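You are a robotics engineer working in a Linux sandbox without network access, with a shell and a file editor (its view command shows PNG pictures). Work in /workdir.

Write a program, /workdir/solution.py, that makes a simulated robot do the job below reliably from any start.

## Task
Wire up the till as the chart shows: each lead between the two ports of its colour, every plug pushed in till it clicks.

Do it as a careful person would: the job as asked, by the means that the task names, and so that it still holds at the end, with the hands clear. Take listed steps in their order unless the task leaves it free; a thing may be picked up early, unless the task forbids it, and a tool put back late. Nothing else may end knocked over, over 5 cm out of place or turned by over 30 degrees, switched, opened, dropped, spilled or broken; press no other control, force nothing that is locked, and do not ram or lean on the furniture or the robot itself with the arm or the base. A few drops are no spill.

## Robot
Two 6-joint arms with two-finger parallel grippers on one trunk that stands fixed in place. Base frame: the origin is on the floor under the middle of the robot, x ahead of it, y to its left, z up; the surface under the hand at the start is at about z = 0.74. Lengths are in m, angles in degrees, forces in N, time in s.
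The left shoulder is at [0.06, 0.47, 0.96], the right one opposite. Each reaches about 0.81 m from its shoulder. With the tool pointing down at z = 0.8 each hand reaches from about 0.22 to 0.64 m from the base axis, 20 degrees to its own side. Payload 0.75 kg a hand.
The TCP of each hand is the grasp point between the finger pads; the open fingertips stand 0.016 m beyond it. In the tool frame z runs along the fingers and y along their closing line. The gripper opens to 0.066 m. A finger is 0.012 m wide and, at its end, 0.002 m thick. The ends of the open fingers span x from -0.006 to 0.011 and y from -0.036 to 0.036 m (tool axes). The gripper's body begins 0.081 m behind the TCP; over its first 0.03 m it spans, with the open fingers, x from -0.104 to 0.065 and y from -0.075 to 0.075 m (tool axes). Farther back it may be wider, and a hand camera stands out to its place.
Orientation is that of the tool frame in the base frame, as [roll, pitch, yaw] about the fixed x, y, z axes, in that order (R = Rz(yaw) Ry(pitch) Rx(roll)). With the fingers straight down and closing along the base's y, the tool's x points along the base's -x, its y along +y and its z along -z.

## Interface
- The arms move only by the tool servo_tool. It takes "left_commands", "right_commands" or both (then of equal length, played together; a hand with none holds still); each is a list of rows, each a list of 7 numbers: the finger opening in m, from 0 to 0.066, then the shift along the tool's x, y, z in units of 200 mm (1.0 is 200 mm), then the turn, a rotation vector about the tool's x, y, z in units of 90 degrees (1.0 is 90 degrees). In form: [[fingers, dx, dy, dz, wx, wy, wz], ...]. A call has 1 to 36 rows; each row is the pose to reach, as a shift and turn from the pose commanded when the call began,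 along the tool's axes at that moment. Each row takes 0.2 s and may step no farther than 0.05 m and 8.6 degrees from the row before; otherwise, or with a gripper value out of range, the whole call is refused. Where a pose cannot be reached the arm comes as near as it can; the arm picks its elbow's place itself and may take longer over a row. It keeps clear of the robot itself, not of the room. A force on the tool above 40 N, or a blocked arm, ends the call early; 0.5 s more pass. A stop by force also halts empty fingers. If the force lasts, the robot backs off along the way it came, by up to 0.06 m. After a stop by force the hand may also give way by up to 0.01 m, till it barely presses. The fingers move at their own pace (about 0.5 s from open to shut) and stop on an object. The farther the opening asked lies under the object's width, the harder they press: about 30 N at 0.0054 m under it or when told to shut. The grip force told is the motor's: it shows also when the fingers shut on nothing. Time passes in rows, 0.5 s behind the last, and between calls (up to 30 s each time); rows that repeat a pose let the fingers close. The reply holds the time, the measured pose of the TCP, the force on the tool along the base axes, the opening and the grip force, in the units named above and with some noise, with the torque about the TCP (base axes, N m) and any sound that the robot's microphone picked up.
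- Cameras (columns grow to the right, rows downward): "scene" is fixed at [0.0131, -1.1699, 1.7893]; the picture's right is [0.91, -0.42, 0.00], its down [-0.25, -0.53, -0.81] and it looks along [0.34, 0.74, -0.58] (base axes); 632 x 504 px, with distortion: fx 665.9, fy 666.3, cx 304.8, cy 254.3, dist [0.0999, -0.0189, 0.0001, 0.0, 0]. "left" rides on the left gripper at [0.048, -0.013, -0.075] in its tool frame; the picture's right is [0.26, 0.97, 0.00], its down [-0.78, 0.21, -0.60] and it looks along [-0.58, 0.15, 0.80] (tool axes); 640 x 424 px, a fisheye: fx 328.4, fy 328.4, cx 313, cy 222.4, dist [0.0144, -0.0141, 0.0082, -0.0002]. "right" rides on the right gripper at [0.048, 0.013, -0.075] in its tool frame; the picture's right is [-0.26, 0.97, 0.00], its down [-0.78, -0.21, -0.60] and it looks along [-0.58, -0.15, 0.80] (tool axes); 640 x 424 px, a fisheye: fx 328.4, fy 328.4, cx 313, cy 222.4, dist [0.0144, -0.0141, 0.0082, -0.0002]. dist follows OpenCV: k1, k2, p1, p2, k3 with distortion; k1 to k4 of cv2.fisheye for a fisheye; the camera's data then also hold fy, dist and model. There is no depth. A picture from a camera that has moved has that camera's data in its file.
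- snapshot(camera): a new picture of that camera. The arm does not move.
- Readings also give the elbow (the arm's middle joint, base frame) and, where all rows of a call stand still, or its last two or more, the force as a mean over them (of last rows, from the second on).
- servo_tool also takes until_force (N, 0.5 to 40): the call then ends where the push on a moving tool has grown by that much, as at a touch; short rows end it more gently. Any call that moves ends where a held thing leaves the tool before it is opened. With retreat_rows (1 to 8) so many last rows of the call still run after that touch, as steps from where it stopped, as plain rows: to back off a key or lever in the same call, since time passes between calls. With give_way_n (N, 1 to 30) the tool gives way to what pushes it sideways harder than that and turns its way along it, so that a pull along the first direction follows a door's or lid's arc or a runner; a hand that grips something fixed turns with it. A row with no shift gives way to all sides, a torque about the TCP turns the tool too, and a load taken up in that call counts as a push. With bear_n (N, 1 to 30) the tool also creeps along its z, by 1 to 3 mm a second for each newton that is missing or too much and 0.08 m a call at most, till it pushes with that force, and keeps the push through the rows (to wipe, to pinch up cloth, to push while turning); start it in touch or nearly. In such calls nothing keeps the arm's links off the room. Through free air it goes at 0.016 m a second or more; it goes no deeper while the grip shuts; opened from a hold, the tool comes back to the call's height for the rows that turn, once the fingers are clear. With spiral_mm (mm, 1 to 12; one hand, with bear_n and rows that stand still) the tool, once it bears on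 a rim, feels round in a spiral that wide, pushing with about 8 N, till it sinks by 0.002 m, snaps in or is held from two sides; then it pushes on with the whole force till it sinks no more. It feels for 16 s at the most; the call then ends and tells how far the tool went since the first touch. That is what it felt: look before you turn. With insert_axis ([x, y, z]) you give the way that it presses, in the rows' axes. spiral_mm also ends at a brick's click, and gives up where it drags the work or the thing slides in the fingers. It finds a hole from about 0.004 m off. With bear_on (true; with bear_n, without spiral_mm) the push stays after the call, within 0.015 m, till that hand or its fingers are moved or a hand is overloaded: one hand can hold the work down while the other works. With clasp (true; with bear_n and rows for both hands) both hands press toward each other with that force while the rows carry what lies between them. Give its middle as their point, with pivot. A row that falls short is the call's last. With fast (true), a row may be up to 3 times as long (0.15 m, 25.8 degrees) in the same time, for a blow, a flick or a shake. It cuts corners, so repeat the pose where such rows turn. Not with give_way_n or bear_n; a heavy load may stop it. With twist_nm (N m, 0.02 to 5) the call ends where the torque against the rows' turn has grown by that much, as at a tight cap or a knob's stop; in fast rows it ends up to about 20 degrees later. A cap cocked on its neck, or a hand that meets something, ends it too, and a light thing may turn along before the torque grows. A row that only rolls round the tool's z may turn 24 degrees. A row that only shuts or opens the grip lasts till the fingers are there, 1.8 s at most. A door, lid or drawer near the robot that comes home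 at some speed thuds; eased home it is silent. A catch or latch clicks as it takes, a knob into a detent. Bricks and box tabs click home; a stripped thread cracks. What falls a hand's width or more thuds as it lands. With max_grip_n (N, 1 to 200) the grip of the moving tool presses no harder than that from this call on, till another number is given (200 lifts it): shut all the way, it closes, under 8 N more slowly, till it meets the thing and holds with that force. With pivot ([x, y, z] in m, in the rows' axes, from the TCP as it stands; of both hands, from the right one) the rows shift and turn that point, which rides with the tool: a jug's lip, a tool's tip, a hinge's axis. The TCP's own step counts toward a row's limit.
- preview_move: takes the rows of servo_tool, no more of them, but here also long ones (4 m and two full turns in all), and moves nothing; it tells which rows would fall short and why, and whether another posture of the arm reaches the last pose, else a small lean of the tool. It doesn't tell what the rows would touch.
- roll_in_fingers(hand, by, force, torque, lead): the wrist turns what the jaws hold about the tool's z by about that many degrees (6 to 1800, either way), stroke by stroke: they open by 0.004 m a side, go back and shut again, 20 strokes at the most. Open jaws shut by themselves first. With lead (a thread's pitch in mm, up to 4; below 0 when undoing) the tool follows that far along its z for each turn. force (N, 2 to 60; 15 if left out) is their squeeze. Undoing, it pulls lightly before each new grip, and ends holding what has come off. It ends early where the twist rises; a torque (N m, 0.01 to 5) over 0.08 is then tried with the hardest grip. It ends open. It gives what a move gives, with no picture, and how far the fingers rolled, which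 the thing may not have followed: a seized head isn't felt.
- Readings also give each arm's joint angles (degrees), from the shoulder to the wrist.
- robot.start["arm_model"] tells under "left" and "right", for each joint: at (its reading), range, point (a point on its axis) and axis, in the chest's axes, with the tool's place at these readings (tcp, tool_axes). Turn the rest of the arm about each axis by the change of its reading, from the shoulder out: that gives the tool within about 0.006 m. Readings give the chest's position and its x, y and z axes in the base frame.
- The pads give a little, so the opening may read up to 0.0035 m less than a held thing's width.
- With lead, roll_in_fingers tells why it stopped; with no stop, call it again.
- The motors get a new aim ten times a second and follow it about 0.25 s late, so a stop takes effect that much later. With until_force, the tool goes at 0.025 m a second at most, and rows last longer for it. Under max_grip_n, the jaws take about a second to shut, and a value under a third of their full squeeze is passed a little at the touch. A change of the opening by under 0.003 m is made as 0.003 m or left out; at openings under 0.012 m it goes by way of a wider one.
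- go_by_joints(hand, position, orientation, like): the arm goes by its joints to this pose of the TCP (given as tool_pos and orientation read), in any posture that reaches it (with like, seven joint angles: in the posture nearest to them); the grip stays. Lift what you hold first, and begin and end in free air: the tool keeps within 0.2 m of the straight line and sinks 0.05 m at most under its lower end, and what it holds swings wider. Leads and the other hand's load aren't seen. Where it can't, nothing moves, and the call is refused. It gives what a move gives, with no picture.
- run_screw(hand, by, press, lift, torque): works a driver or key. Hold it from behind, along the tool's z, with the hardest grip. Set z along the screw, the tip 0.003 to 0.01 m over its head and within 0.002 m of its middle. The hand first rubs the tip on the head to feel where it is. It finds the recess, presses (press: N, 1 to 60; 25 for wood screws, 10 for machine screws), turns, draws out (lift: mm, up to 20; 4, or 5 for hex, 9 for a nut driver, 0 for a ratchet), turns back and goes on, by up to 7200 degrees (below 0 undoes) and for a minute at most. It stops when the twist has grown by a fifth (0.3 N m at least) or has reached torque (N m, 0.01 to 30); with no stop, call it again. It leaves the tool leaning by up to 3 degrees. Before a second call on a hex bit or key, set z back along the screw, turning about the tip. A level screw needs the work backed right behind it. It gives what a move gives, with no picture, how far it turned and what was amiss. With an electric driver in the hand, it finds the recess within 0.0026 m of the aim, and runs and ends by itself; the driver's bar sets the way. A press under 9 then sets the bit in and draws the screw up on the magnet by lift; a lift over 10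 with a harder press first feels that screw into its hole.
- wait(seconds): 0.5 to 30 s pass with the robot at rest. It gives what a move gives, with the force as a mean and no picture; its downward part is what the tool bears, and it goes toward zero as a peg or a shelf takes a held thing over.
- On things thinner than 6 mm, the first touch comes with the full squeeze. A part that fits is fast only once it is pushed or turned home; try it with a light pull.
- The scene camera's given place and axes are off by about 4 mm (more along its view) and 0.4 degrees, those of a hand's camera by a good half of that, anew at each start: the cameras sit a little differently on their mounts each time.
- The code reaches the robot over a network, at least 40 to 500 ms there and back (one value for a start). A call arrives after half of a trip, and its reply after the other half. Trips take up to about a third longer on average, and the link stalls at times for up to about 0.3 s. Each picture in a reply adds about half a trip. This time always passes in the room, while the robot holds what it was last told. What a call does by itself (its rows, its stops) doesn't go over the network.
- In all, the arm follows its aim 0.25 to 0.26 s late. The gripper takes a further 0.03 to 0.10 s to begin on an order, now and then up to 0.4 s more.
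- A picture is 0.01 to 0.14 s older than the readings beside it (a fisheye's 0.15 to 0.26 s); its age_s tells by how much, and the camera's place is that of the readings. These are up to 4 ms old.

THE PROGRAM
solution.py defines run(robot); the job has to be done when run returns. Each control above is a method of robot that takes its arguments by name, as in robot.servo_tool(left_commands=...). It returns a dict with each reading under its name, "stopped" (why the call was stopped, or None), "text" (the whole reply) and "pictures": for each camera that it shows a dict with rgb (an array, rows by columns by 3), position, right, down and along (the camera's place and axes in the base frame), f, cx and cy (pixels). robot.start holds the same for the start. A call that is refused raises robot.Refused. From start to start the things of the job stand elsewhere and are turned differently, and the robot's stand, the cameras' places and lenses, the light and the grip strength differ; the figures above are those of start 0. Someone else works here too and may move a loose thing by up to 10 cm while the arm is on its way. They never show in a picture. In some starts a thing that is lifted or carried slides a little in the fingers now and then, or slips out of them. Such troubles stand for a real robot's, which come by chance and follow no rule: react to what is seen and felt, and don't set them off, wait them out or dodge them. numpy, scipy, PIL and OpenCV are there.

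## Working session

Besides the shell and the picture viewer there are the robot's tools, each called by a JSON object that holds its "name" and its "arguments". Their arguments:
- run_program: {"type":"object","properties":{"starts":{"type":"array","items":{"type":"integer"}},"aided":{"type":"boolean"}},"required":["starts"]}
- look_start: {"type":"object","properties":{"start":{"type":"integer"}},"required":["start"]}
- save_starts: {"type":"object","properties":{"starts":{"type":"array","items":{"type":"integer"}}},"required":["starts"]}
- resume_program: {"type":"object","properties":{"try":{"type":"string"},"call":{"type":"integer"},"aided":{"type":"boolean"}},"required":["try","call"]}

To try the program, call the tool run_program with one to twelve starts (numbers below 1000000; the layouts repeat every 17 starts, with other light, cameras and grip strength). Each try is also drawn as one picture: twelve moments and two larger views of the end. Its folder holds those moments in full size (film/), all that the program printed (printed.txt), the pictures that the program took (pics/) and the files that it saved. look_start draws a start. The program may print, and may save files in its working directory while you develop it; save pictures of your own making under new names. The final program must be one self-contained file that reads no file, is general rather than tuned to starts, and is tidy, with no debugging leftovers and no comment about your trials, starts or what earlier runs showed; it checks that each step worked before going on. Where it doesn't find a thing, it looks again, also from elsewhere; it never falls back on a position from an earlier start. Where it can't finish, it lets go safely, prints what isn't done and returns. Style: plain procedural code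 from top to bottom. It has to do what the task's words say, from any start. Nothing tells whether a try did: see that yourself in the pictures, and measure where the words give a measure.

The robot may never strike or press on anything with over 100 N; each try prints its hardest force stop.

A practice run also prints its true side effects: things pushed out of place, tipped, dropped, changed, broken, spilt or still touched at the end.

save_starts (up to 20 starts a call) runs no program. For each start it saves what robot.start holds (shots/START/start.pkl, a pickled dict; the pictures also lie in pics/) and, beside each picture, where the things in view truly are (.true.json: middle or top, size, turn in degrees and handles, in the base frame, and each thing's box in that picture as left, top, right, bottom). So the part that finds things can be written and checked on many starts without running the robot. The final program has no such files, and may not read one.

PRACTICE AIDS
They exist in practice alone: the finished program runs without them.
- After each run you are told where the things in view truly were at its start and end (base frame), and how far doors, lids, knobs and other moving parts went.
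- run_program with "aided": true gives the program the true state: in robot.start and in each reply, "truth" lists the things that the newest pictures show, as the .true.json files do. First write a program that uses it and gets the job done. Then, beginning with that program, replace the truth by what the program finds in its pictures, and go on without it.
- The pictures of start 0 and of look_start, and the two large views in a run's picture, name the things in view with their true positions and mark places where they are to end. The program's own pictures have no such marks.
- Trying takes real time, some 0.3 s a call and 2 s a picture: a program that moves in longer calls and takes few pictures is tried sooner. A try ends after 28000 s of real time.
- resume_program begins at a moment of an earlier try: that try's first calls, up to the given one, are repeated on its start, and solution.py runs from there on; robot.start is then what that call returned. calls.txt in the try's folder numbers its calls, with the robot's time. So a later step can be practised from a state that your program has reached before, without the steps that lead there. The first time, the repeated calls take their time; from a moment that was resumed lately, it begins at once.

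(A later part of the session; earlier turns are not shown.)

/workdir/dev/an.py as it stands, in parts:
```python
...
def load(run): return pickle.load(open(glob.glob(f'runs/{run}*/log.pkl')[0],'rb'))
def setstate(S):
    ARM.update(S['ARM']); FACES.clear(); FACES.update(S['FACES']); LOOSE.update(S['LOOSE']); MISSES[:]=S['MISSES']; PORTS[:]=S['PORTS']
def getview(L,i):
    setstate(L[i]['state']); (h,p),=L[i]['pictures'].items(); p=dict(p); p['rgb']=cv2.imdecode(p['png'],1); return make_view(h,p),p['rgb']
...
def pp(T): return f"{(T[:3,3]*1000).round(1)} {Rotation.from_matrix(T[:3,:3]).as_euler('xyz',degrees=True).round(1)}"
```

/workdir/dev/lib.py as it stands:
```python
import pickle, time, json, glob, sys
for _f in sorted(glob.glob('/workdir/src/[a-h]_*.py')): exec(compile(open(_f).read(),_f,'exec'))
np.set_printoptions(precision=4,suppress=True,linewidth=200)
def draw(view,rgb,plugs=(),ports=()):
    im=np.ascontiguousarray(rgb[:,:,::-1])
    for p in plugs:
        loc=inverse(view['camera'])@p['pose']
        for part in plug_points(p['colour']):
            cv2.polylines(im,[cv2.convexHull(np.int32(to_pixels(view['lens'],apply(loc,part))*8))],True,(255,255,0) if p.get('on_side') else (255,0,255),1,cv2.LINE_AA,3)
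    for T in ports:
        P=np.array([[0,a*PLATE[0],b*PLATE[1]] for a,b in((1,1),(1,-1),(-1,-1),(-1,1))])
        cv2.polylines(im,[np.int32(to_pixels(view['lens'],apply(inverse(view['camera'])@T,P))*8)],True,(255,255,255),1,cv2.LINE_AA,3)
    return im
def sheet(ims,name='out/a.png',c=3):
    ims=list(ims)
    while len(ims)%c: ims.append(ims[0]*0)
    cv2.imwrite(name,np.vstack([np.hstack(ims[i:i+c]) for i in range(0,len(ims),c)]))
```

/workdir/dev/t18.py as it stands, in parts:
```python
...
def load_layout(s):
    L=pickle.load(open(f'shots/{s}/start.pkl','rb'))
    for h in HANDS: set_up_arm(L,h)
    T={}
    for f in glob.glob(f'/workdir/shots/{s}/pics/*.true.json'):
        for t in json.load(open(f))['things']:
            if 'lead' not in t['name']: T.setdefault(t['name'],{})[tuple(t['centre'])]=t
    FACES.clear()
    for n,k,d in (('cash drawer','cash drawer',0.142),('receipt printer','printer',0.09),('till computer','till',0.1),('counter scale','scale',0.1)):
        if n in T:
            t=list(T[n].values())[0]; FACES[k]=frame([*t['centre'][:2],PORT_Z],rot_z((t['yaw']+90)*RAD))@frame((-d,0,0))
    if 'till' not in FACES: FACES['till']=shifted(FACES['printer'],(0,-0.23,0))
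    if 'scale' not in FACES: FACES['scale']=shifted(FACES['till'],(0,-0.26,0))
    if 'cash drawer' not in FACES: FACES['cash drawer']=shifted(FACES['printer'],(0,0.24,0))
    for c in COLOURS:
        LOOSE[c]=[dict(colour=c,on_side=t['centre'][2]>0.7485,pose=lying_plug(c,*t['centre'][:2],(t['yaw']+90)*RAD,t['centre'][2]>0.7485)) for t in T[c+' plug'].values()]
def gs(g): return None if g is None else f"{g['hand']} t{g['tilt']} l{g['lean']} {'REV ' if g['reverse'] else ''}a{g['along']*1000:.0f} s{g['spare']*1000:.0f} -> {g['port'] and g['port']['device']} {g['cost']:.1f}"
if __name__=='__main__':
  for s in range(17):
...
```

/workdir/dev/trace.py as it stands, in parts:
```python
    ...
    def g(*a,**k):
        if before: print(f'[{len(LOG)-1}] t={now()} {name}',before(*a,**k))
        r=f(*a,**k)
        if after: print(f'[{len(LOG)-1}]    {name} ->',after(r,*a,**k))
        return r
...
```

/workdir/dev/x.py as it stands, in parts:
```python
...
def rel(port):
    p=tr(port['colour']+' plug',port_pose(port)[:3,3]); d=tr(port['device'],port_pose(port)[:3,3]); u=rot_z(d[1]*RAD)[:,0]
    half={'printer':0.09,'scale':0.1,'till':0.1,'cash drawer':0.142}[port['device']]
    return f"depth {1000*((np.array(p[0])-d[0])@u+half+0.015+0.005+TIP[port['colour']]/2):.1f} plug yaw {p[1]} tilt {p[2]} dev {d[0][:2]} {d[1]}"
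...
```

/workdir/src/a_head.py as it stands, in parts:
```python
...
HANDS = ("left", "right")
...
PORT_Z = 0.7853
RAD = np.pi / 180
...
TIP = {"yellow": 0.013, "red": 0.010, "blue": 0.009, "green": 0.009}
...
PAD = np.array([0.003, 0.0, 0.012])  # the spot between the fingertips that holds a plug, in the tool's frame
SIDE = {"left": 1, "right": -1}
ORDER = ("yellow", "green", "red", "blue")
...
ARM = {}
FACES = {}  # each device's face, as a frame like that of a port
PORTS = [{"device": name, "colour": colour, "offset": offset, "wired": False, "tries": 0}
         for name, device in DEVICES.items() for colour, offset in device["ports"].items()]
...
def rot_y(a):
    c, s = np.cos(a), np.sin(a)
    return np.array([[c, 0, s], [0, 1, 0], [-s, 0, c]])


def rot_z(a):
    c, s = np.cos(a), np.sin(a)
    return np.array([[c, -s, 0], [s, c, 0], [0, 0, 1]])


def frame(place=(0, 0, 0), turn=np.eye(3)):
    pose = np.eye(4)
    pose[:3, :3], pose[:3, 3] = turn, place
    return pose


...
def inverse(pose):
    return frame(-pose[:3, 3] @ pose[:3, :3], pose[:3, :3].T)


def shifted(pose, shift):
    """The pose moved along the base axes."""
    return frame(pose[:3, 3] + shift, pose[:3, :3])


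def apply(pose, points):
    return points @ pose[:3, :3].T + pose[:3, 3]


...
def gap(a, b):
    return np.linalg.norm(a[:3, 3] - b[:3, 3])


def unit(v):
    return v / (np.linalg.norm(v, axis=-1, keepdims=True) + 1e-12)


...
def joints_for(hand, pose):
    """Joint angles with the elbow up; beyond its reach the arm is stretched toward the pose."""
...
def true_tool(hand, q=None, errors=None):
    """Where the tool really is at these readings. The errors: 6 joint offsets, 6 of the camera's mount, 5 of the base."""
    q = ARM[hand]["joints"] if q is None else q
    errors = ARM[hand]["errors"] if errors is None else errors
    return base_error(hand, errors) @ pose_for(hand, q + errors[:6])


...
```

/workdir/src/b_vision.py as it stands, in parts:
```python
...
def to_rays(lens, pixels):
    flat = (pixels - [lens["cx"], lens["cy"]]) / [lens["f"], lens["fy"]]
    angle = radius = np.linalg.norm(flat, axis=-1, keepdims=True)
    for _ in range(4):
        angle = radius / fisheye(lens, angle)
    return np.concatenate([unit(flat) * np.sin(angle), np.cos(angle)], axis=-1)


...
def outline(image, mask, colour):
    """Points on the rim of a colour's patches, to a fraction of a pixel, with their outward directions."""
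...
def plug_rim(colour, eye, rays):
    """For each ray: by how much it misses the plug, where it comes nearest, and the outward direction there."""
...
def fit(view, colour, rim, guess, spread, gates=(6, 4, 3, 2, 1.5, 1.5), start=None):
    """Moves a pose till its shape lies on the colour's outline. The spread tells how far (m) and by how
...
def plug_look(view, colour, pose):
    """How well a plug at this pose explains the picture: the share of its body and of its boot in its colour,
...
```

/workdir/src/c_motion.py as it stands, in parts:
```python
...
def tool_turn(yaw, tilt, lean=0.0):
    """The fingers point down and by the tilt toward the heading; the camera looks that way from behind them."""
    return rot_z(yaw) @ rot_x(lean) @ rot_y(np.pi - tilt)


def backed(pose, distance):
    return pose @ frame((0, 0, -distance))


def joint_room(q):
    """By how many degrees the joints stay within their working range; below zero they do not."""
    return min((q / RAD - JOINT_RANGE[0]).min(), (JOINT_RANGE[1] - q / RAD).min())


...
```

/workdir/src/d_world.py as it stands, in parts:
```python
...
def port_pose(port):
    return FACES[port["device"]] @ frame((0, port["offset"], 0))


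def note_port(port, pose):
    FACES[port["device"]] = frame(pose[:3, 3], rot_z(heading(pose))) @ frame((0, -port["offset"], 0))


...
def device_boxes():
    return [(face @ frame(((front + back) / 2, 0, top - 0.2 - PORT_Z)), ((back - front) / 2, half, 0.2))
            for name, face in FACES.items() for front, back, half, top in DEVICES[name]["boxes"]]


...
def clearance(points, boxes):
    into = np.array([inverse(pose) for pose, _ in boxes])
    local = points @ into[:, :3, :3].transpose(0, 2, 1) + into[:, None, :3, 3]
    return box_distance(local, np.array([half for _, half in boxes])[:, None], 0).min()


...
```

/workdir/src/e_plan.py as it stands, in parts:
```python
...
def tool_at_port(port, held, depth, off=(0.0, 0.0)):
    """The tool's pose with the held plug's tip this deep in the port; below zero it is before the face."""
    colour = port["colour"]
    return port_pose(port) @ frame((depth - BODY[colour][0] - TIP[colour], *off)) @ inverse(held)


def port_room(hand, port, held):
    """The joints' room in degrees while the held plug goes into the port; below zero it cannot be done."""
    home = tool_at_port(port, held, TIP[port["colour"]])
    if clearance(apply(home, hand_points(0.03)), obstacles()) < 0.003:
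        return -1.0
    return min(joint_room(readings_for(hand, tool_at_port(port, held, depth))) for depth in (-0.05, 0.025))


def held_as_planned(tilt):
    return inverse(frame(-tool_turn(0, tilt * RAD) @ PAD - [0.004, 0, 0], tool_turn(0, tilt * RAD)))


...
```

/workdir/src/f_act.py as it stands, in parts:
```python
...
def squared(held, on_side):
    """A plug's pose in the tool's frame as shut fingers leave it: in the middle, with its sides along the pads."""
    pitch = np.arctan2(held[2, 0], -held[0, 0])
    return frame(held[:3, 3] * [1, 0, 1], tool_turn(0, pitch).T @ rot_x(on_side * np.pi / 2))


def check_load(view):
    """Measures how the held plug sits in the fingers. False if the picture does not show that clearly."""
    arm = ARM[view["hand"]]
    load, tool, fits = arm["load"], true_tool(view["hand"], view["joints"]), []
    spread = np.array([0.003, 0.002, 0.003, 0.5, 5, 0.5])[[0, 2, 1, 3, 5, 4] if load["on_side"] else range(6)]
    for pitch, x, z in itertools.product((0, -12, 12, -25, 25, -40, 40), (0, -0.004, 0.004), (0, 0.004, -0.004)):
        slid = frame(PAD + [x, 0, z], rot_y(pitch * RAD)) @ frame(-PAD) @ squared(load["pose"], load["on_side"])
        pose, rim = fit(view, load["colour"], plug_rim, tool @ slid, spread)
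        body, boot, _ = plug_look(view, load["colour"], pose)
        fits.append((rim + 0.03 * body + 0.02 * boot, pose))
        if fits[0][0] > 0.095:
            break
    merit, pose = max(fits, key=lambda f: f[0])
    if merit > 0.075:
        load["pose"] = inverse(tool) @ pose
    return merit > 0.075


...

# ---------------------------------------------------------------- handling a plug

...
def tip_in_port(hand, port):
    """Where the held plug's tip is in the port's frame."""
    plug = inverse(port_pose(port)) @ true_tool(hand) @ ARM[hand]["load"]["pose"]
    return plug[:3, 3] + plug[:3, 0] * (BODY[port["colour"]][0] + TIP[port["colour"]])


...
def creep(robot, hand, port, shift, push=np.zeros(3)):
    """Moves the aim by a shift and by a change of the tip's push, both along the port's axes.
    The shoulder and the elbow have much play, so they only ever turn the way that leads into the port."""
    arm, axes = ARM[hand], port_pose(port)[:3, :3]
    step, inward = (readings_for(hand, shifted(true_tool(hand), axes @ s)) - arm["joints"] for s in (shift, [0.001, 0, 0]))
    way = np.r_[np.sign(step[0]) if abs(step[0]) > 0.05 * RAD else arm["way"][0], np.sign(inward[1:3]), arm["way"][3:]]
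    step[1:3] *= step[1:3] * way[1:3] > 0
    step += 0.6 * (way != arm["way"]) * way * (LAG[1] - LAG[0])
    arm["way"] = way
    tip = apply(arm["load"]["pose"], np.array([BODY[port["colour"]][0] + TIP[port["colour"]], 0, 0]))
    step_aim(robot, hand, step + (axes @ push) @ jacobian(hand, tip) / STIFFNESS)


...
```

View /workdir/out/a.png

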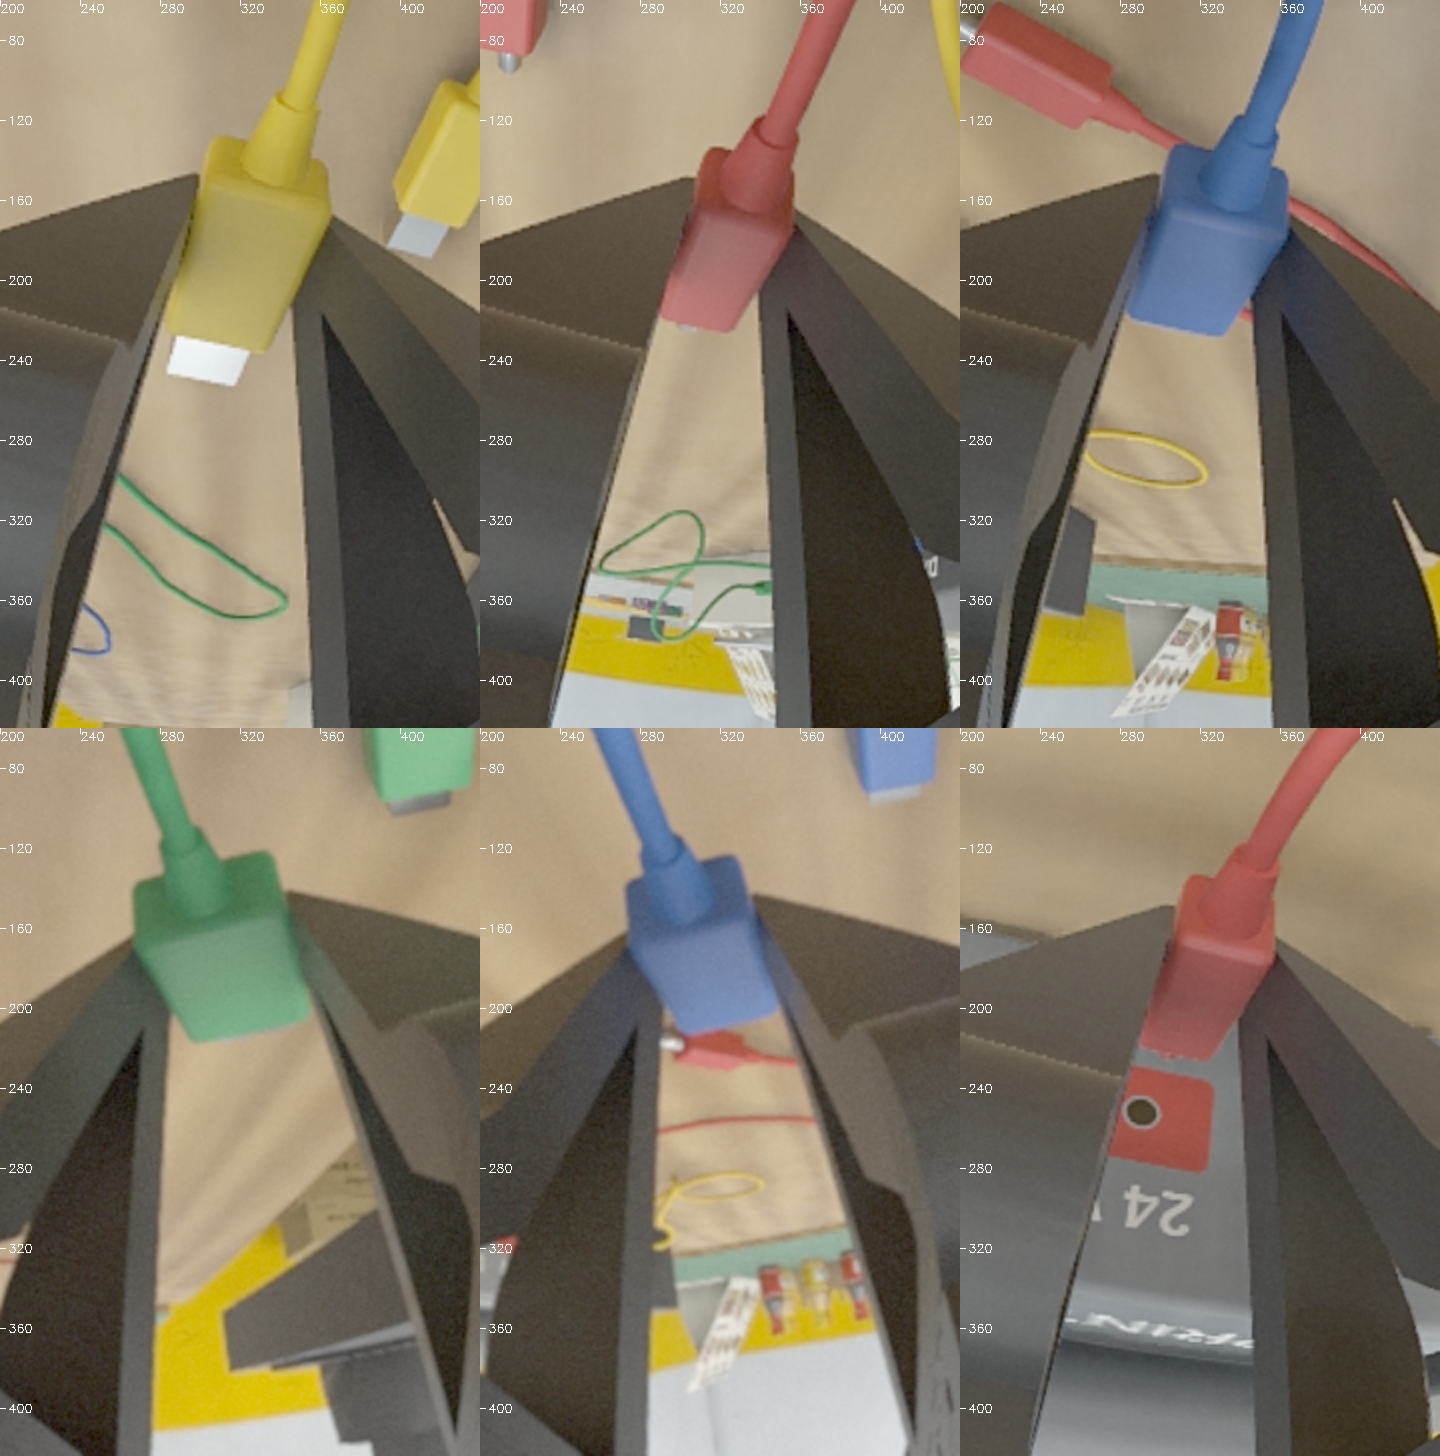

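```bash
cd /workdir; cat > dev/t35.py <<'E'
exec(open('dev/an.py').read())
L=load('012')
D=[]
for i in (35,552,1215,179,901,73,179,286,377,953,1110):
    v,rgb=getview(L,i); h=v['hand']; w=ARM[h]['width']; g=rgb.astype(float).mean(axis=2)
    C=inverse(true_tool(h,v['joints']))@v['camera']
    for y in range(235,420,15):
        row=g[y]; 
        # run of bright pixels about the middle
        x0=int(318-(y-220)*0.13) if h=='left' else int(318+(y-220)*0.13)
        if row[x0]<70: continue
        for d in (-1,1):
            x=x0
            while row[x]>60 and abs(x-x0)<90: x+=d
            if row[x-3*d]<90 or row[x+2*d]>45: continue
            t=(row[x-3*d]+row[x+2*d])/2
            xs=np.arange(x-3*d,x+3*d,d); k=np.argmax(row[xs]<t); e=xs[k-1]+d*(row[xs[k-1]]-t)/(row[xs[k-1]]-row[xs[k]])
            D.append((C[:3,3],C[:3,:3]@to_rays(v['lens'],np.array([e,y],float)),d,w,i,y))
print(len(D))
def res(p):
    out=[]
    for eye,ray,d,w,*_ in D:
        a=np.array([p[0],d*(w/2+p[1]),0.016]); b=np.array([p[2],d*(w/2+p[3]),-0.06])
        n=unit(np.cross(a-eye,b-eye)); out.append(328*(ray@n))
    return np.array(out)
r=least_squares(res,[-0.002,0,-0.017,0.002],loss='soft_l1',x_scale=1e-3); print(r.x*1000); R=res(r.x)
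for i in sorted({d[4] for d in D}):
    for s in (-1,1): print(i,s,np.round([x for x,d in zip(R,D) if d[4]==i and d[2]==s],1))
E
python dev/t35.py
```

```text
165
[ -0.2781  -0.1711 -30.8133   7.5672]
35 -1 [ -0.8  -0.6  -0.8  -0.8 -20.5 -42.8   0.1  -0.4]
35 1 [-0.2 -0.4 -0.9 -1.2 -1.1 -1.3 -1.7 -2.1 -2.5 -2.9]
73 -1 [-0.3 -0.5 -0.2 -0.3 -0.4 -0.  -0.4 -0.1  0.2  0.3  0.5]
73 1 [-0.7 -0.6 -0.9 -1.4 -1.9 -1.5 -1.8 -2.7 -2.9 -3.1 -3.4]
179 -1 [-1.8 -2.  -1.9 -1.5 -1.6 -1.4 -1.  -0.6 -0.6 -0.3 -1.8 -2.  -1.9 -1.5 -1.6 -1.4 -1.  -0.6 -0.6 -0.3]
179 1 [-3.5 -3.7 38.6 44.  42.8 -3.5 -3.7 38.6 44.  42.8]
286 -1 [-1.9 -2.2 -1.9 -1.7 -1.6 -1.3 -0.8 -1.1 -0.6 -0.6 -0.6 -0.3]
286 1 [-3.4 -3.2 -3.9 -3.7 -3.9 -4.7]
377 -1 [-0.3 -0.5 -0.3]
377 1 [-4.6 -4.8]
552 -1 [ -0.8  -1.   -0.9  -1.1  -0.9 -41.4  -1.   -0.9  -0.9]
552 1 [-0.9 -0.8 -1.1 -1.4 -1.4 -2.  -2.7 -2.2 -3.4]
901 -1 [ -2.2  -2.1  -2.1  -1.9  -2.5 -11.5 -13.4  -1.5  -1.4  -0.8  -0.9]
901 1 [-3.8 -3.4 -3.7 -3.6 -3.7 -4.3 -5.9 -6.1 -6.4 -6.2]
953 -1 [-2.4 -1.3 -0.8 -1.2 -0.8]
953 1 [-3.1 -4.6 -4.8 -6.5 -6.4]
1110 -1 [-1.]
1110 1 [-1.9 -3.  -3.4]
1215 -1 [ -0.8  -0.5  -0.6  -1.1 -16.7   0.1   0.1  -0.9]
1215 1 [-0.2 -0.4 -0.8 -1.2 -1.1 -1.3 -1.7 -2.  -2.1 22.9 -2.6]
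```

```bash
cd /workdir; cat > dev/t36.py <<'E'
exec(open('dev/an.py').read())
L=load('013'); setstate(L[41]['state'])
for h in HANDS: ARM[h]['errors']=np.zeros(17)
def layout(n):
    T={}
    for f in glob.glob(f'shots/{n}/pics/*.true.json'):
        for t in json.load(open(f))['things']: T[t['name']]=t
    for name,key,half in (('printer','receipt printer',0.09),('till','till computer',0.1),('scale','counter scale',0.1),('cash drawer','cash drawer',0.142)):
        if key in T:
            t=T[key]; R=rot_z((t['yaw']+90)*RAD); FACES[name]=frame([*(np.array(t['centre'])-half*R[:,0])[:2],PORT_Z],R)
        else: FACES.pop(name,None)
BOXES=[((-0.035,0.035),(-0.064,0.064),(-0.115,-0.078)),((-0.104,-0.03),(-0.026,0.026),(-0.135,-0.081)),((0.03,0.065),(-0.03,0.03),(-0.11,-0.07)),
 ((-0.035,0.035),(-0.035,0.035),(-0.22,-0.115)),((-0.02,0.03),(-0.04,0.04),(-0.08,-0.04)),((-0.012,0.02),(-0.028,0.028),(-0.04,-0.01)),((-0.005,0.011),(-0.012,0.012),(-0.01,0.016))]
def boxes(T): return [(T@frame(np.mean(b,axis=1)),np.ptp(b,axis=1)/2) for b in BOXES]
PTS=np.vstack([np.array(np.meshgrid(*[np.linspace(lo,hi,int(np.ceil((hi-lo)/0.03))+1) for lo,hi in b])).reshape(3,-1).T for b in BOXES[:-1]])
def elbow(hand,q):
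    a=ARM[hand]; return a['shoulder']+(rot_z(a['sign']*q[0])@rot_y(q[1]+a['crank']))[:,2]*a['upper']
def best(n,colour,tilt,pusher='left',verbose=False):
    holder=HANDS[1-HANDS.index(pusher)]
    port=[p for p in PORTS if p['device']=='printer' and p['colour']==colour][0]
    home=tool_at_port(port,held_as_planned(tilt),TIP[colour]+0.003); q=joints_for(pusher,home)
    room=port_room(pusher,port,held_as_planned(tilt))
    B=boxes(home)+boxes(shifted(home,(-0.05,0,0.005))); D=device_boxes()
    out=[]
    for x,y,z in [(x,y,0.875) for x in (0.055,0.08,0.105) for y in (-0.04,0,0.04)]+[(0.014,-0.068*SIDE[pusher],0.825)]:
        P=apply(FACES['printer'],np.array([x,y,z-PORT_Z]))
        for yaw in range(10,101,10):
            for t in (0,20,30,40,50,55,60,65,70):
                for roll in (0,45,-45,90,-90):
                    T=frame(P,tool_turn(yaw*RAD*SIDE[pusher],t*RAD)@rot_z(roll*RAD))@frame((-0.003,0,-0.016))
                    qq=joints_for(holder,T); r=joint_room(qq)
                    if r<2: continue
                    pts=apply(T,PTS); w=backed(T,0.2)[:3,3]; e=elbow(holder,qq); fore=w+np.linspace(0,1,8)[:,None]*(e-w)
                    d=clearance(pts[PTS[:,2]<-0.03],D)
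                    c=min(clearance(pts,B),clearance(fore,B)-0.04)
                    out.append((min(c,d*2),c,d,r,x,y,yaw,t,roll))
    out.sort(reverse=True)
    return room,out[0] if out else None
if __name__=='__main__':
  for n in map(int,sys.argv[1:]):
    layout(n); print(n,pp(FACES['printer']),pp(FACES['till']))
    for colour in ('blue','red','yellow'):
        for tilt in (25,35,45,65):
            room,b=best(n,colour,tilt)
            print('  ',colour,tilt,f'room {room:.0f}',b and 'arms %.0f dev %.0f room %.0f x %.3f y %.3f yaw %d tilt %d roll %d'%(b[1]*1000,b[2]*1000,*b[3:]))
E
time python dev/t36.py 0 11 4 2
```

```text
0 [492.  152.  785.3] [0. 0. 0.] [519.  -83.  785.3] [0. 0. 0.]
   blue 25 room 24 arms 3 dev 2 room 2 x 0.014 y -0.068 yaw 90 tilt 55 roll 0
   blue 35 room 25 arms 9 dev 9 room 9 x 0.014 y -0.068 yaw 80 tilt 55 roll -45
   blue 45 room 25 arms 14 dev 8 room 6 x 0.055 y -0.040 yaw 70 tilt 70 roll 45
   blue 65 room 9 arms 33 dev 26 room 6 x 0.055 y -0.040 yaw 70 tilt 65 roll -45
   red 25 room 24 arms 27 dev 14 room 6 x 0.014 y -0.068 yaw 70 tilt 65 roll 90
   red 35 room 21 arms 35 dev 28 room 5 x 0.055 y -0.040 yaw 70 tilt 60 roll -45
   red 45 room 23 arms 44 dev 24 room 6 x 0.055 y -0.040 yaw 70 tilt 70 roll 0
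   red 65 room 0 arms 67 dev 28 room 4 x 0.055 y -0.040 yaw 70 tilt 60 roll 0
   yellow 25 room 18 arms 61 dev 30 room 2 x 0.055 y -0.040 yaw 70 tilt 55 roll -90
   yellow 35 room 16 arms 65 dev 30 room 2 x 0.055 y -0.040 yaw 70 tilt 55 roll -90
   yellow 45 room 17 arms 70 dev 30 room 2 x 0.055 y -0.040 yaw 70 tilt 55 roll -90
   yellow 65 room -9 arms 69 dev 36 room 4 x 0.014 y -0.068 yaw 50 tilt 50 roll 90
11 [540.  140.  785.3] [0. 0. 0.] [502.  -87.  785.3] [0. 0. 0.]
   blue 25 room 16 arms -8 dev 2 room 6 x 0.014 y -0.068 yaw 70 tilt 55 roll -90
   blue 35 room 18 arms -3 dev 2 room 5 x 0.014 y -0.068 yaw 70 tilt 55 roll 0
   blue 45 room 19 arms 4 dev 4 room 4 x 0.014 y -0.068 yaw 70 tilt 50 roll 0
   blue 65 room 11 arms 15 dev 4 room 4 x 0.014 y -0.068 yaw 70 tilt 50 roll 0
   red 25 room 23 arms 15 dev 6 room 4 x 0.014 y -0.068 yaw 70 tilt 50 roll -90
   red 35 room 23 arms 22 dev 6 room 4 x 0.014 y -0.068 yaw 70 tilt 50 roll -90
   red 45 room 22 arms 20 dev 11 room 7 x 0.014 y -0.068 yaw 60 tilt 50 roll 0
   red 65 room 1 arms 44 dev 11 room 7 x 0.014 y -0.068 yaw 60 tilt 50 roll 0
   yellow 25 room 21 arms 37 dev 15 room 8 x 0.014 y -0.068 yaw 40 tilt 50 roll 0
   yellow 35 room 17 arms 36 dev 15 room 8 x 0.014 y -0.068 yaw 40 tilt 50 roll 0
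   yellow 45 room 18 arms 30 dev 18 room 6 x 0.014 y -0.068 yaw 30 tilt 50 roll 0
   yellow 65 room -9 arms 41 dev 18 room 6 x 0.014 y -0.068 yaw 30 tilt 50 roll 0
4 [536.   46.6 785.3] [ 0.  0. -1.] [ 508.  -190.7  785.3] [0. 0. 1.]
   blue 25 room -17 arms -3 dev 1 room 15 x 0.014 y -0.068 yaw 80 tilt 50 roll -45
   blue 35 room 2 arms 2 dev 3 room 15 x 0.014 y -0.068 yaw 80 tilt 50 roll 0
   blue 45 room 5 arms 12 dev 3 room 15 x 0.014 y -0.068 yaw 80 tilt 50 roll 0
   blue 65 room 3 arms 16 dev 11 room 19 x 0.014 y -0.068 yaw 70 tilt 50 roll 0
   red 25 room 9 arms 18 dev 11 room 19 x 0.014 y -0.068 yaw 70 tilt 50 roll 0
   red 35 room 13 arms 18 dev 11 room 19 x 0.014 y -0.068 yaw 70 tilt 50 roll 0
   red 45 room 14 arms 27 dev 11 room 19 x 0.014 y -0.068 yaw 70 tilt 50 roll 0
   red 65 room 11 arms 38 dev 18 room 19 x 0.014 y -0.068 yaw 60 tilt 40 roll 0
   yellow 25 room 18 arms 40 dev 28 room 15 x 0.014 y -0.068 yaw 50 tilt 40 roll 0
   yellow 35 room 20 arms 39 dev 28 room 15 x 0.014 y -0.068 yaw 50 tilt 40 roll 0
   yellow 45 room 21 arms 49 dev 28 room 15 x 0.014 y -0.068 yaw 50 tilt 40 roll 0
   yellow 65 room 8 arms 59 dev 29 room 14 x 0.014 y -0.068 yaw 40 tilt 40 roll 0
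2 [422.3  90.8 785.3] [ 0.  0. -5.] [ 440.  -140.   785.3] [0. 0. 0.]
   blue 25 room 24 arms 13 dev 7 room 20 x 0.014 y -0.068 yaw 100 tilt 50 roll -45
   blue 35 room 25 arms 19 dev 13 room 9 x 0.055 y -0.040 yaw 80 tilt 65 roll -45
   blue 45 room 25 arms 26 dev 11 room 20 x 0.014 y -0.068 yaw 100 tilt 50 roll 0
   blue 65 room 15 arms 41 dev 21 room 7 x 0.105 y 0.000 yaw 40 tilt 40 roll -90
   red 25 room 27 arms 38 dev 16 room 20 x 0.014 y -0.068 yaw 100 tilt 40 roll -45
   red 35 room 25 arms 40 dev 27 room 12 x 0.055 y -0.040 yaw 70 tilt 60 roll -45
   red 45 room 27 arms 44 dev 27 room 12 x 0.055 y -0.040 yaw 70 tilt 60 roll -45
   red 65 room 7 arms 58 dev 28 room 6 x 0.055 y -0.040 yaw 70 tilt 60 roll -90
   yellow 25 room 21 arms 68 dev 28 room 6 x 0.055 y -0.040 yaw 70 tilt 60 roll -90
   yellow 35 room 19 arms 65 dev 31 room 6 x 0.055 y -0.040 yaw 60 tilt 50 roll 0
   yellow 45 room 23 arms 73 dev 31 room 6 x 0.055 y -0.040 yaw 60 tilt 50 roll 0
   yellow 65 room -1 arms 82 dev 36 room 20 x 0.055 y -0.040 yaw 50 tilt 40 roll 0
real	0m32.258s
user	0m32.369s
sys	0m0.060s
```

```bash
cd /workdir; python - <<'E'
import re
s=open('src/f_act.py').read()
old=s[s.index('def check_load(view):'):s.index('# ---------------------------------------------------------------- handling a plug')]
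new='''def without(view, colour, doubtful):
    """The view less these points of a colour's outline."""
    return dict(view, edges={colour: [part[~doubtful] for part in view["edges"][colour]]})


def off_finger(view, colour, side):
    """How many pixels each point of a colour's outline lies off that finger's edge, toward the other finger."""
    hand = view["hand"]
    ends = apply(inverse(view["camera"]) @ true_tool(hand, view["joints"]), (FINGER_EDGE + [0, ARM[hand]["width"] / 2, 0]) * [1, side, 1])
    return view["edges"][colour][0] @ unit(np.cross(*ends)) * side * view["lens"]["f"]


def check_load(view):
    """Measures how the held plug sits in the fingers. False if the picture does not show that clearly."""
    arm = ARM[view["hand"]]
    load, tool, fits = arm["load"], true_tool(view["hand"], view["joints"]), []
    colour, near = load["colour"], np.sign(arm["mount"][1, 3])
    if arm["width"] < 0.014:
        view = without(view, colour, off_finger(view, colour, near) < MARGIN)
    spread = np.array([0.003, 0.002, 0.003, 0.5, 5, 0.5])[[0, 2, 1, 3, 5, 4] if load["on_side"] else range(6)]
    for pitch, x, z in itertools.product((0, -12, 12, -25, 25, -40, 40), (0, -0.004, 0.004), (0, 0.004, -0.004)):
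        slid = frame(PAD + [x, 0, z], rot_y(pitch * RAD)) @ frame(-PAD) @ squared(load["pose"], load["on_side"])
        pose, rim = fit(view, colour, plug_rim, tool @ slid, spread)
        body, boot, _ = plug_look(view, colour, pose)
        fits.append((rim + 0.03 * body + 0.02 * boot, pose))
        if fits[0][0] > 0.095:
            break
    merit, pose = max(fits, key=lambda f: f[0])
    if merit > 0.075:
        load["pose"] = inverse(tool) @ pose
    return merit > 0.075


def check_port(view, port):
    """Measures where the port is, by the part of its rim that neither the fingers nor the held plug cut off.
    False if the picture does not show it near its place."""
    colour, fits = port["colour"], []
    camera = inverse(true_tool(view["hand"], view["joints"]) @ ARM[view["hand"]]["load"]["pose"]) @ view["camera"]
    hidden = plug_rim(colour, camera[:3, 3], view["edges"][colour][0] @ camera[:3, :3].T)[0] < 0.0012
    view = without(view, colour, hidden | (np.minimum(off_finger(view, colour, 1), off_finger(view, colour, -1)) < MARGIN))
    for x, y in itertools.product((0, 0.006, -0.006), (0, 0.004, -0.004, 0.008, -0.008)):
        guess = port_pose(port) @ frame((x, y, 0))
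        fits.append(fit(view, colour, plate_rim, guess, (0.005, 0.005, 0.001, 0.3, 0.3, 1)))
        if fits[0][1] > 0.06:
            break
    pose, rim = max(fits, key=lambda f: f[1])
    if rim > 0.035:
        note_port(port, pose)
    return rim > 0.035


'''
open('src/f_act.py','w').write(s.replace(old,new))
s=open('src/a_head.py').read()
s=s.replace('SIDE = {"left"','''FINGER_EDGE = np.array([[-0.031, 0.0076, -0.06], [0, 0, 0.016]])  # the far edge of a shut finger, as the camera sees it
MARGIN = 5
SIDE = {"left"''')
open('src/a_head.py','w').write(s)
E
cat > dev/t37.py <<'E'
exec(open('dev/an.py').read())
import copy
HALF={'printer':0.09,'scale':0.1,'till':0.1,'cash drawer':0.142}
def true_rel(d,port,Q):
    c=port['colour']; T=[t for t in d['truth'] if c+' plug' in t['name']]; D=[t for t in d['truth'] if port['device'] in t['name']]
    if not T or not D: return None
    t=min(T,key=lambda t:np.linalg.norm(t['centre']-Q[:3,3])); D=D[0]
    R=rot_z((D['yaw']+90)*RAD); P=frame([*(np.array(D['centre'])-HALF[port['device']]*R[:,0]+port['offset']*R[:,1])[:2],PORT_Z],R)
    U=rot_z((t['yaw']+90)*RAD)@rot_y((90-t['tilt'])*RAD); L=0.015+(TIP[c]+0.01)/2
    return apply(inverse(P),np.array(t['centre'])+U[:,0]*L),90-t['tilt']
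MARGIN=float(sys.argv[1]); E={}; ims=[]
for run in sys.argv[2:]:
  L=load(run)
  for i,d in enumerate(L):
    if d['call']!='snapshot' or 'state' not in d: continue
    h=list(d['pictures'])[0]; ld=d['state']['ARM'][h]['load']
    if not ld: continue
    v,rgb=getview(L,i); c=ld['colour']; Q=true_tool(h)@ld['pose']
    port=min((p for p in PORTS if p['colour']==c),key=lambda p:gap(port_pose(p),Q))
    if gap(port_pose(port),Q)>0.08 or abs(tip_in_port(h,port)[1:]).max()>0.01: continue
    a=check_load(v); b=check_port(v,port); tip=tip_in_port(h,port); t=true_rel(d,port,Q); Q=true_tool(h)@ld['pose']
    pitch=-np.degrees(np.arcsin(Q[2,0]))
    if t is None: continue
    e=np.r_[(tip-t[0])*1000,pitch-t[1]]
    print(run,i,h,c,port['device'],a,b,(tip*1000).round(1),'err',e.round(1))
    if a and b and tip[0]<-0.015 and abs(e).max()<8: E.setdefault((c,h),[]).append(e)
for k,e in E.items(): print(k,len(e),np.median(e,axis=0).round(1),np.std(e,axis=0).round(1))
E
python dev/t37.py 5 012 013 020 2>&1 | tail -100
```

```text
012 38 left yellow printer True False [-32.6  -1.    2.2] err [-0.1  1.   1.9 -1.4]
012 40 left yellow printer True False [-16.3   0.6   1.8] err [ 1.2  0.6  0.6 -1.1]
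012 76 left yellow cash drawer True False [-33.4  -1.8   3. ] err [-0.4  0.2  1.2 -3.2]
012 78 left yellow cash drawer True False [-18.9  -1.5   1.3] err [ 1.1  0.2  1.  -2.7]
012 183 right green scale True False [-31.5   0.7   1.3] err [-1.5 -1.3  0.6 -0.7]
012 185 right green scale True False [-18.    0.4  -0.1] err [-1.8  0.1  0.7 -0. ]
012 202 right green scale True False [-31.8   0.3   1.7] err [ 0.6 -0.   0.  -0.5]
012 204 right green scale True False [-17.7   1.5   0.3] err [-2.3 -0.1  1.1  0.1]
012 219 right green scale True False [-32.2  -0.    2.5] err [-1.1  0.2  0.8 -0.8]
012 221 right green scale True False [-17.6   1.    1.2] err [-1.8  1.2  0.9 -0.2]
012 234 right green scale True False [-32.2   0.5  -1.1] err [ 0.7 -0.2 -0.1 -0.4]
012 236 right green scale True False [-16.6   2.    0.2] err [-2.6  0.9  1.5  0.6]
012 289 right green till True False [-33.6  -0.9   1.9] err [-0.1  0.1  1.7 -0.5]
012 291 right green till True False [-17.5  -0.5   0.1] err [ 2.   1.5 -0.2 -0.6]
012 306 right green till True False [-32.5  -1.7  -0.4] err [ 2.   0.9 -0.4 -1.6]
012 308 right green till True False [-17.   -0.7   0.7] err [ 2.5  0.9 -0.5 -1. ]
012 325 right green till True False [-32.6  -1.4   4.6] err [ 3.   1.8 -0.9 -0.5]
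012 327 right green till True False [-17.8  -0.7   3.2] err [ 0.7  0.8 -0.5 -0.2]
012 343 right green till True False [-31.4  -0.6   1.1] err [ 2.2  2.  -1.3 -0.7]
012 345 right green till True False [-16.1   0.5   1.8] err [ 2.5  1.1 -0.5 -2. ]
012 380 right green scale True False [-32.6   2.9   1.8] err [ 2.1  1.   1.5 -0.5]
012 382 right green scale True False [-16.9   2.6   2.7] err [-1.8 -0.4  1.4 -0.7]
012 426 right green scale True False [-29.8  -0.8   3.6] err [ -9.6 -11.6  -0.1  -0.5]
012 428 right green scale True False [-17.3  -0.4   0.1] err [-4.1  0.9  2.8 -0.9]
012 446 right green scale True False [-31.6   0.9   5.4] err [ 0.8  1.1  0.2 -1.2]
012 448 right green scale True False [-16.9   1.2   4.4] err [-2.   0.7  1.1 -0.4]
012 491 right green till True False [-31.6   1.5   2.3] err [ 2.9  1.  -1.4 -0.9]
012 493 right green till True False [-16.7   2.1   0.7] err [ 2.8  0.6 -1.6 -0.3]
012 510 right green till True False [-31.4  -0.1   4.3] err [ 1.1  1.1 -0.4 -0.5]
012 512 right green till True False [-15.7  -0.4   3.1] err [ 1.8  0.1 -0.2 -1.3]
012 556 left red printer False False [-32.7   1.   -0.3] err [ 0.4  0.4  0.9 -1.5]
012 558 left red printer False False [-18.    0.7  -1.4] err [ 4.2  1.2 -0.5 -5.7]
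012 589 left red printer False False [-31.5   0.5   1.3] err [-5.6  7.  -1.4  0.4]
012 591 left red printer False False [-17.1   0.7   0.1] err [ 1.9  1.   0.3 -2.1]
012 624 left red printer False False [-31.5   1.4   4.2] err [-3.5  5.9 -1.2 -2.8]
012 626 left red printer False False [-17.3   0.8   1.5] err [ 4.9  2.9 -3.6  1.2]
012 639 left red printer False False [-32.5   0.9   2.2] err [ 3.   1.6  3.4 -9.1]
012 641 left red printer False False [-17.3   1.1   0.2] err [ 2.9  2.6 -1.   0.9]
012 783 left red printer False False [-32.8   2.   -0.6] err [-18.6   6.2  -0.5  -1.8]
012 804 left red printer False False [-32.9   2.1   0.8] err [-17.9   7.4  -1.   -1.9]
012 823 left red printer False False [-32.4   0.3   2.7] err [-17.5   6.7  -0.7  -3. ]
012 842 left red printer False False [-32.2   0.4   1.9] err [-18.2   7.1  -1.   -2.1]
012 904 right blue till True False [-32.   -1.3   0.2] err [ 2.5  0.9 -1.5 -0.7]
012 906 right blue till True False [-17.5  -0.3  -1.5] err [ 0.   1.8  1.3 -1.3]
012 916 right blue till True False [-31.2   1.5   5.1] err [ 2.3  2.2 -0.1 -1.4]
012 918 right blue till True False [-16.1   1.3   3.5] err [ 4.4  1.4 -0.4 -2.4]
012 956 right blue till True False [-30.6   2.4   9.8] err [ 4.9  1.7  0.1 -5.4]
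012 958 right blue till True False [-16.1   2.3   6.9] err [ 6.6  1.   1.8 -7.2]
012 995 right blue till True False [-30.8   0.4   4.4] err [ 4.7  0.5 -1.9 -1. ]
012 997 right blue till True False [-16.1   1.6   4.9] err [ 4.4 -0.2 -0.4 -3.6]
012 1036 right blue till True False [-31.4   2.2   5.3] err [ 5.2  1.  -2.  -0.4]
012 1038 right blue till True False [-15.9   1.5   4. ] err [ 3.6  1.3 -0.3 -1.7]
012 1051 right blue till True False [-30.6   0.8   7.7] err [ 3.9  1.5 -1.6 -1. ]
012 1053 right blue till True False [-16.3  -0.    6.8] err [ 4.3  0.7 -0.4 -1.4]
012 1113 left red printer False False [-33.8   1.6  -1.1] err [-18.8   6.9   0.   -1.7]
012 1134 left red printer False False [-32.8   1.4   0.1] err [-17.7   6.8  -1.3  -2.6]
012 1218 left blue printer True False [-31.2   0.6   1.7] err [-19.1   6.5  -0.4  -2.7]
012 1281 left red printer False False [-33.2   0.7  -0.6] err [-18.3   7.1  -0.   -2.4]
012 1302 left blue printer True False [-32.1  -0.2   3.5] err [-19.1   6.7   4.2 -10.8]
012 1369 left red printer False False [-32.3   1.7  -0.6] err [-18.2   6.9  -1.4  -1.5]
012 1390 left blue printer True False [-31.8   0.1   4. ] err [-18.7   6.4   3.2  -9.8]
012 1455 left blue printer True False [-31.9   0.2   5.6] err [-18.8   6.6   5.8 -13.8]
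012 1476 left blue printer True False [-31.7   1.3   4.7] err [-18.5   6.6   2.9 -10.7]
012 1495 left blue printer True False [-31.9  -1.    4.5] err [-17.9   6.4   2.7  -8.9]
012 1514 left blue printer True False [-31.1   0.3   3.4] err [-18.    6.7   1.6  -7.2]
013 39 right green till True False [-38.    1.2   4.8] err [-0.4  0.8  0.8 -0.8]
013 41 right green till True False [-24.3   0.7   1.9] err [ 1.2  0.2 -0.4 -1.4]
013 61 right green till True False [-39.4   0.9   6.2] err [ 2.1  0.5 -1.  -0.5]
013 63 right green till True False [-23.9   1.1   2.2] err [ 1.7  0.7 -1.1 -1. ]
013 83 right green till True False [-39.4   1.2   7.4] err [ 1.1  0.8 -0.9 -0.7]
013 85 right green till True False [-24.2  -0.3   3.1] err [ 1.3  0.7 -1.2  0. ]
013 105 right green till True False [-37.7   1.5   4.9] err [ 2.9  1.1 -1.5 -1. ]
013 107 right green till True False [-24.6  -0.5   0.3] err [ 1.9  1.5 -0.9 -0.2]
013 145 right green scale True False [-39.5  -0.5   6.3] err [-2.3 -1.4  0.6 -0.9]
013 147 right green scale True False [-23.3   0.1   0.9] err [-3.   0.2  1.2  0.4]
013 168 right green scale True False [-39.2   0.7   9.8] err [-4.5  0.4  2.  -0.4]
013 170 right green scale True False [-24.2   0.8   1.8] err [-9.2  2.   4.1 -0.7]
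013 187 right green scale True False [-39.6  -2.2   9.1] err [-2.2  1.   0.6 -0.5]
013 189 right green scale True False [-23.1   0.7   3.6] err [-1.9  0.7  0.9 -0.5]
013 207 right green scale True False [-38.7   1.1   5.9] err [-2.8  0.7  1.2 -0.5]
013 209 right green scale True False [-24.1  -0.7   0.4] err [-1.6 -0.8  1.2 -1.2]
013 247 left red printer False False [-39.8  -0.8   4.5] err [ 0.2  2.2  0.3 -1.2]
013 249 left red printer False False [-24.8   0.9   1.6] err [ 3.2  2.3  0.3 -2.9]
013 279 left red printer False False [-40.9   0.7   3.8] err [-14.   12.2   1.2  -7.1]
020 1 left red printer False False [-26.8   1.    2.2] err [ 0.3  1.4  0.8 -3.3]
020 3 left red printer False False [-14.3  -0.2  -0.4] err [ 1.7  1.8 -0.1  0.3]
020 11 left red printer False False [ 2.3 -0.3 -0. ] err [ 2.3  1.7 -1.7 -0.2]
020 13 left red printer False False [ 1.7 -0.7  1. ] err [ 1.7  1.3 -0.7  0.1]
020 15 left red printer False False [2.4 0.5 1.1] err [ 1.4  1.5 -0.6  0. ]
020 17 left red printer False False [3.9 0.8 1.1] err [ 0.9  0.3  0.8 -3.1]
020 19 left red printer False False [7.2 2.9 1. ] err [ 3.2  2.9  1.7 -3. ]
020 21 left red printer False False [13.2  7.3  1.1] err [ 9.3  7.9  1.7 -3.2]
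020 23 left red printer False False [19.3  9.8  1.1] err [14.5  8.3  1.7 -3.5]
```

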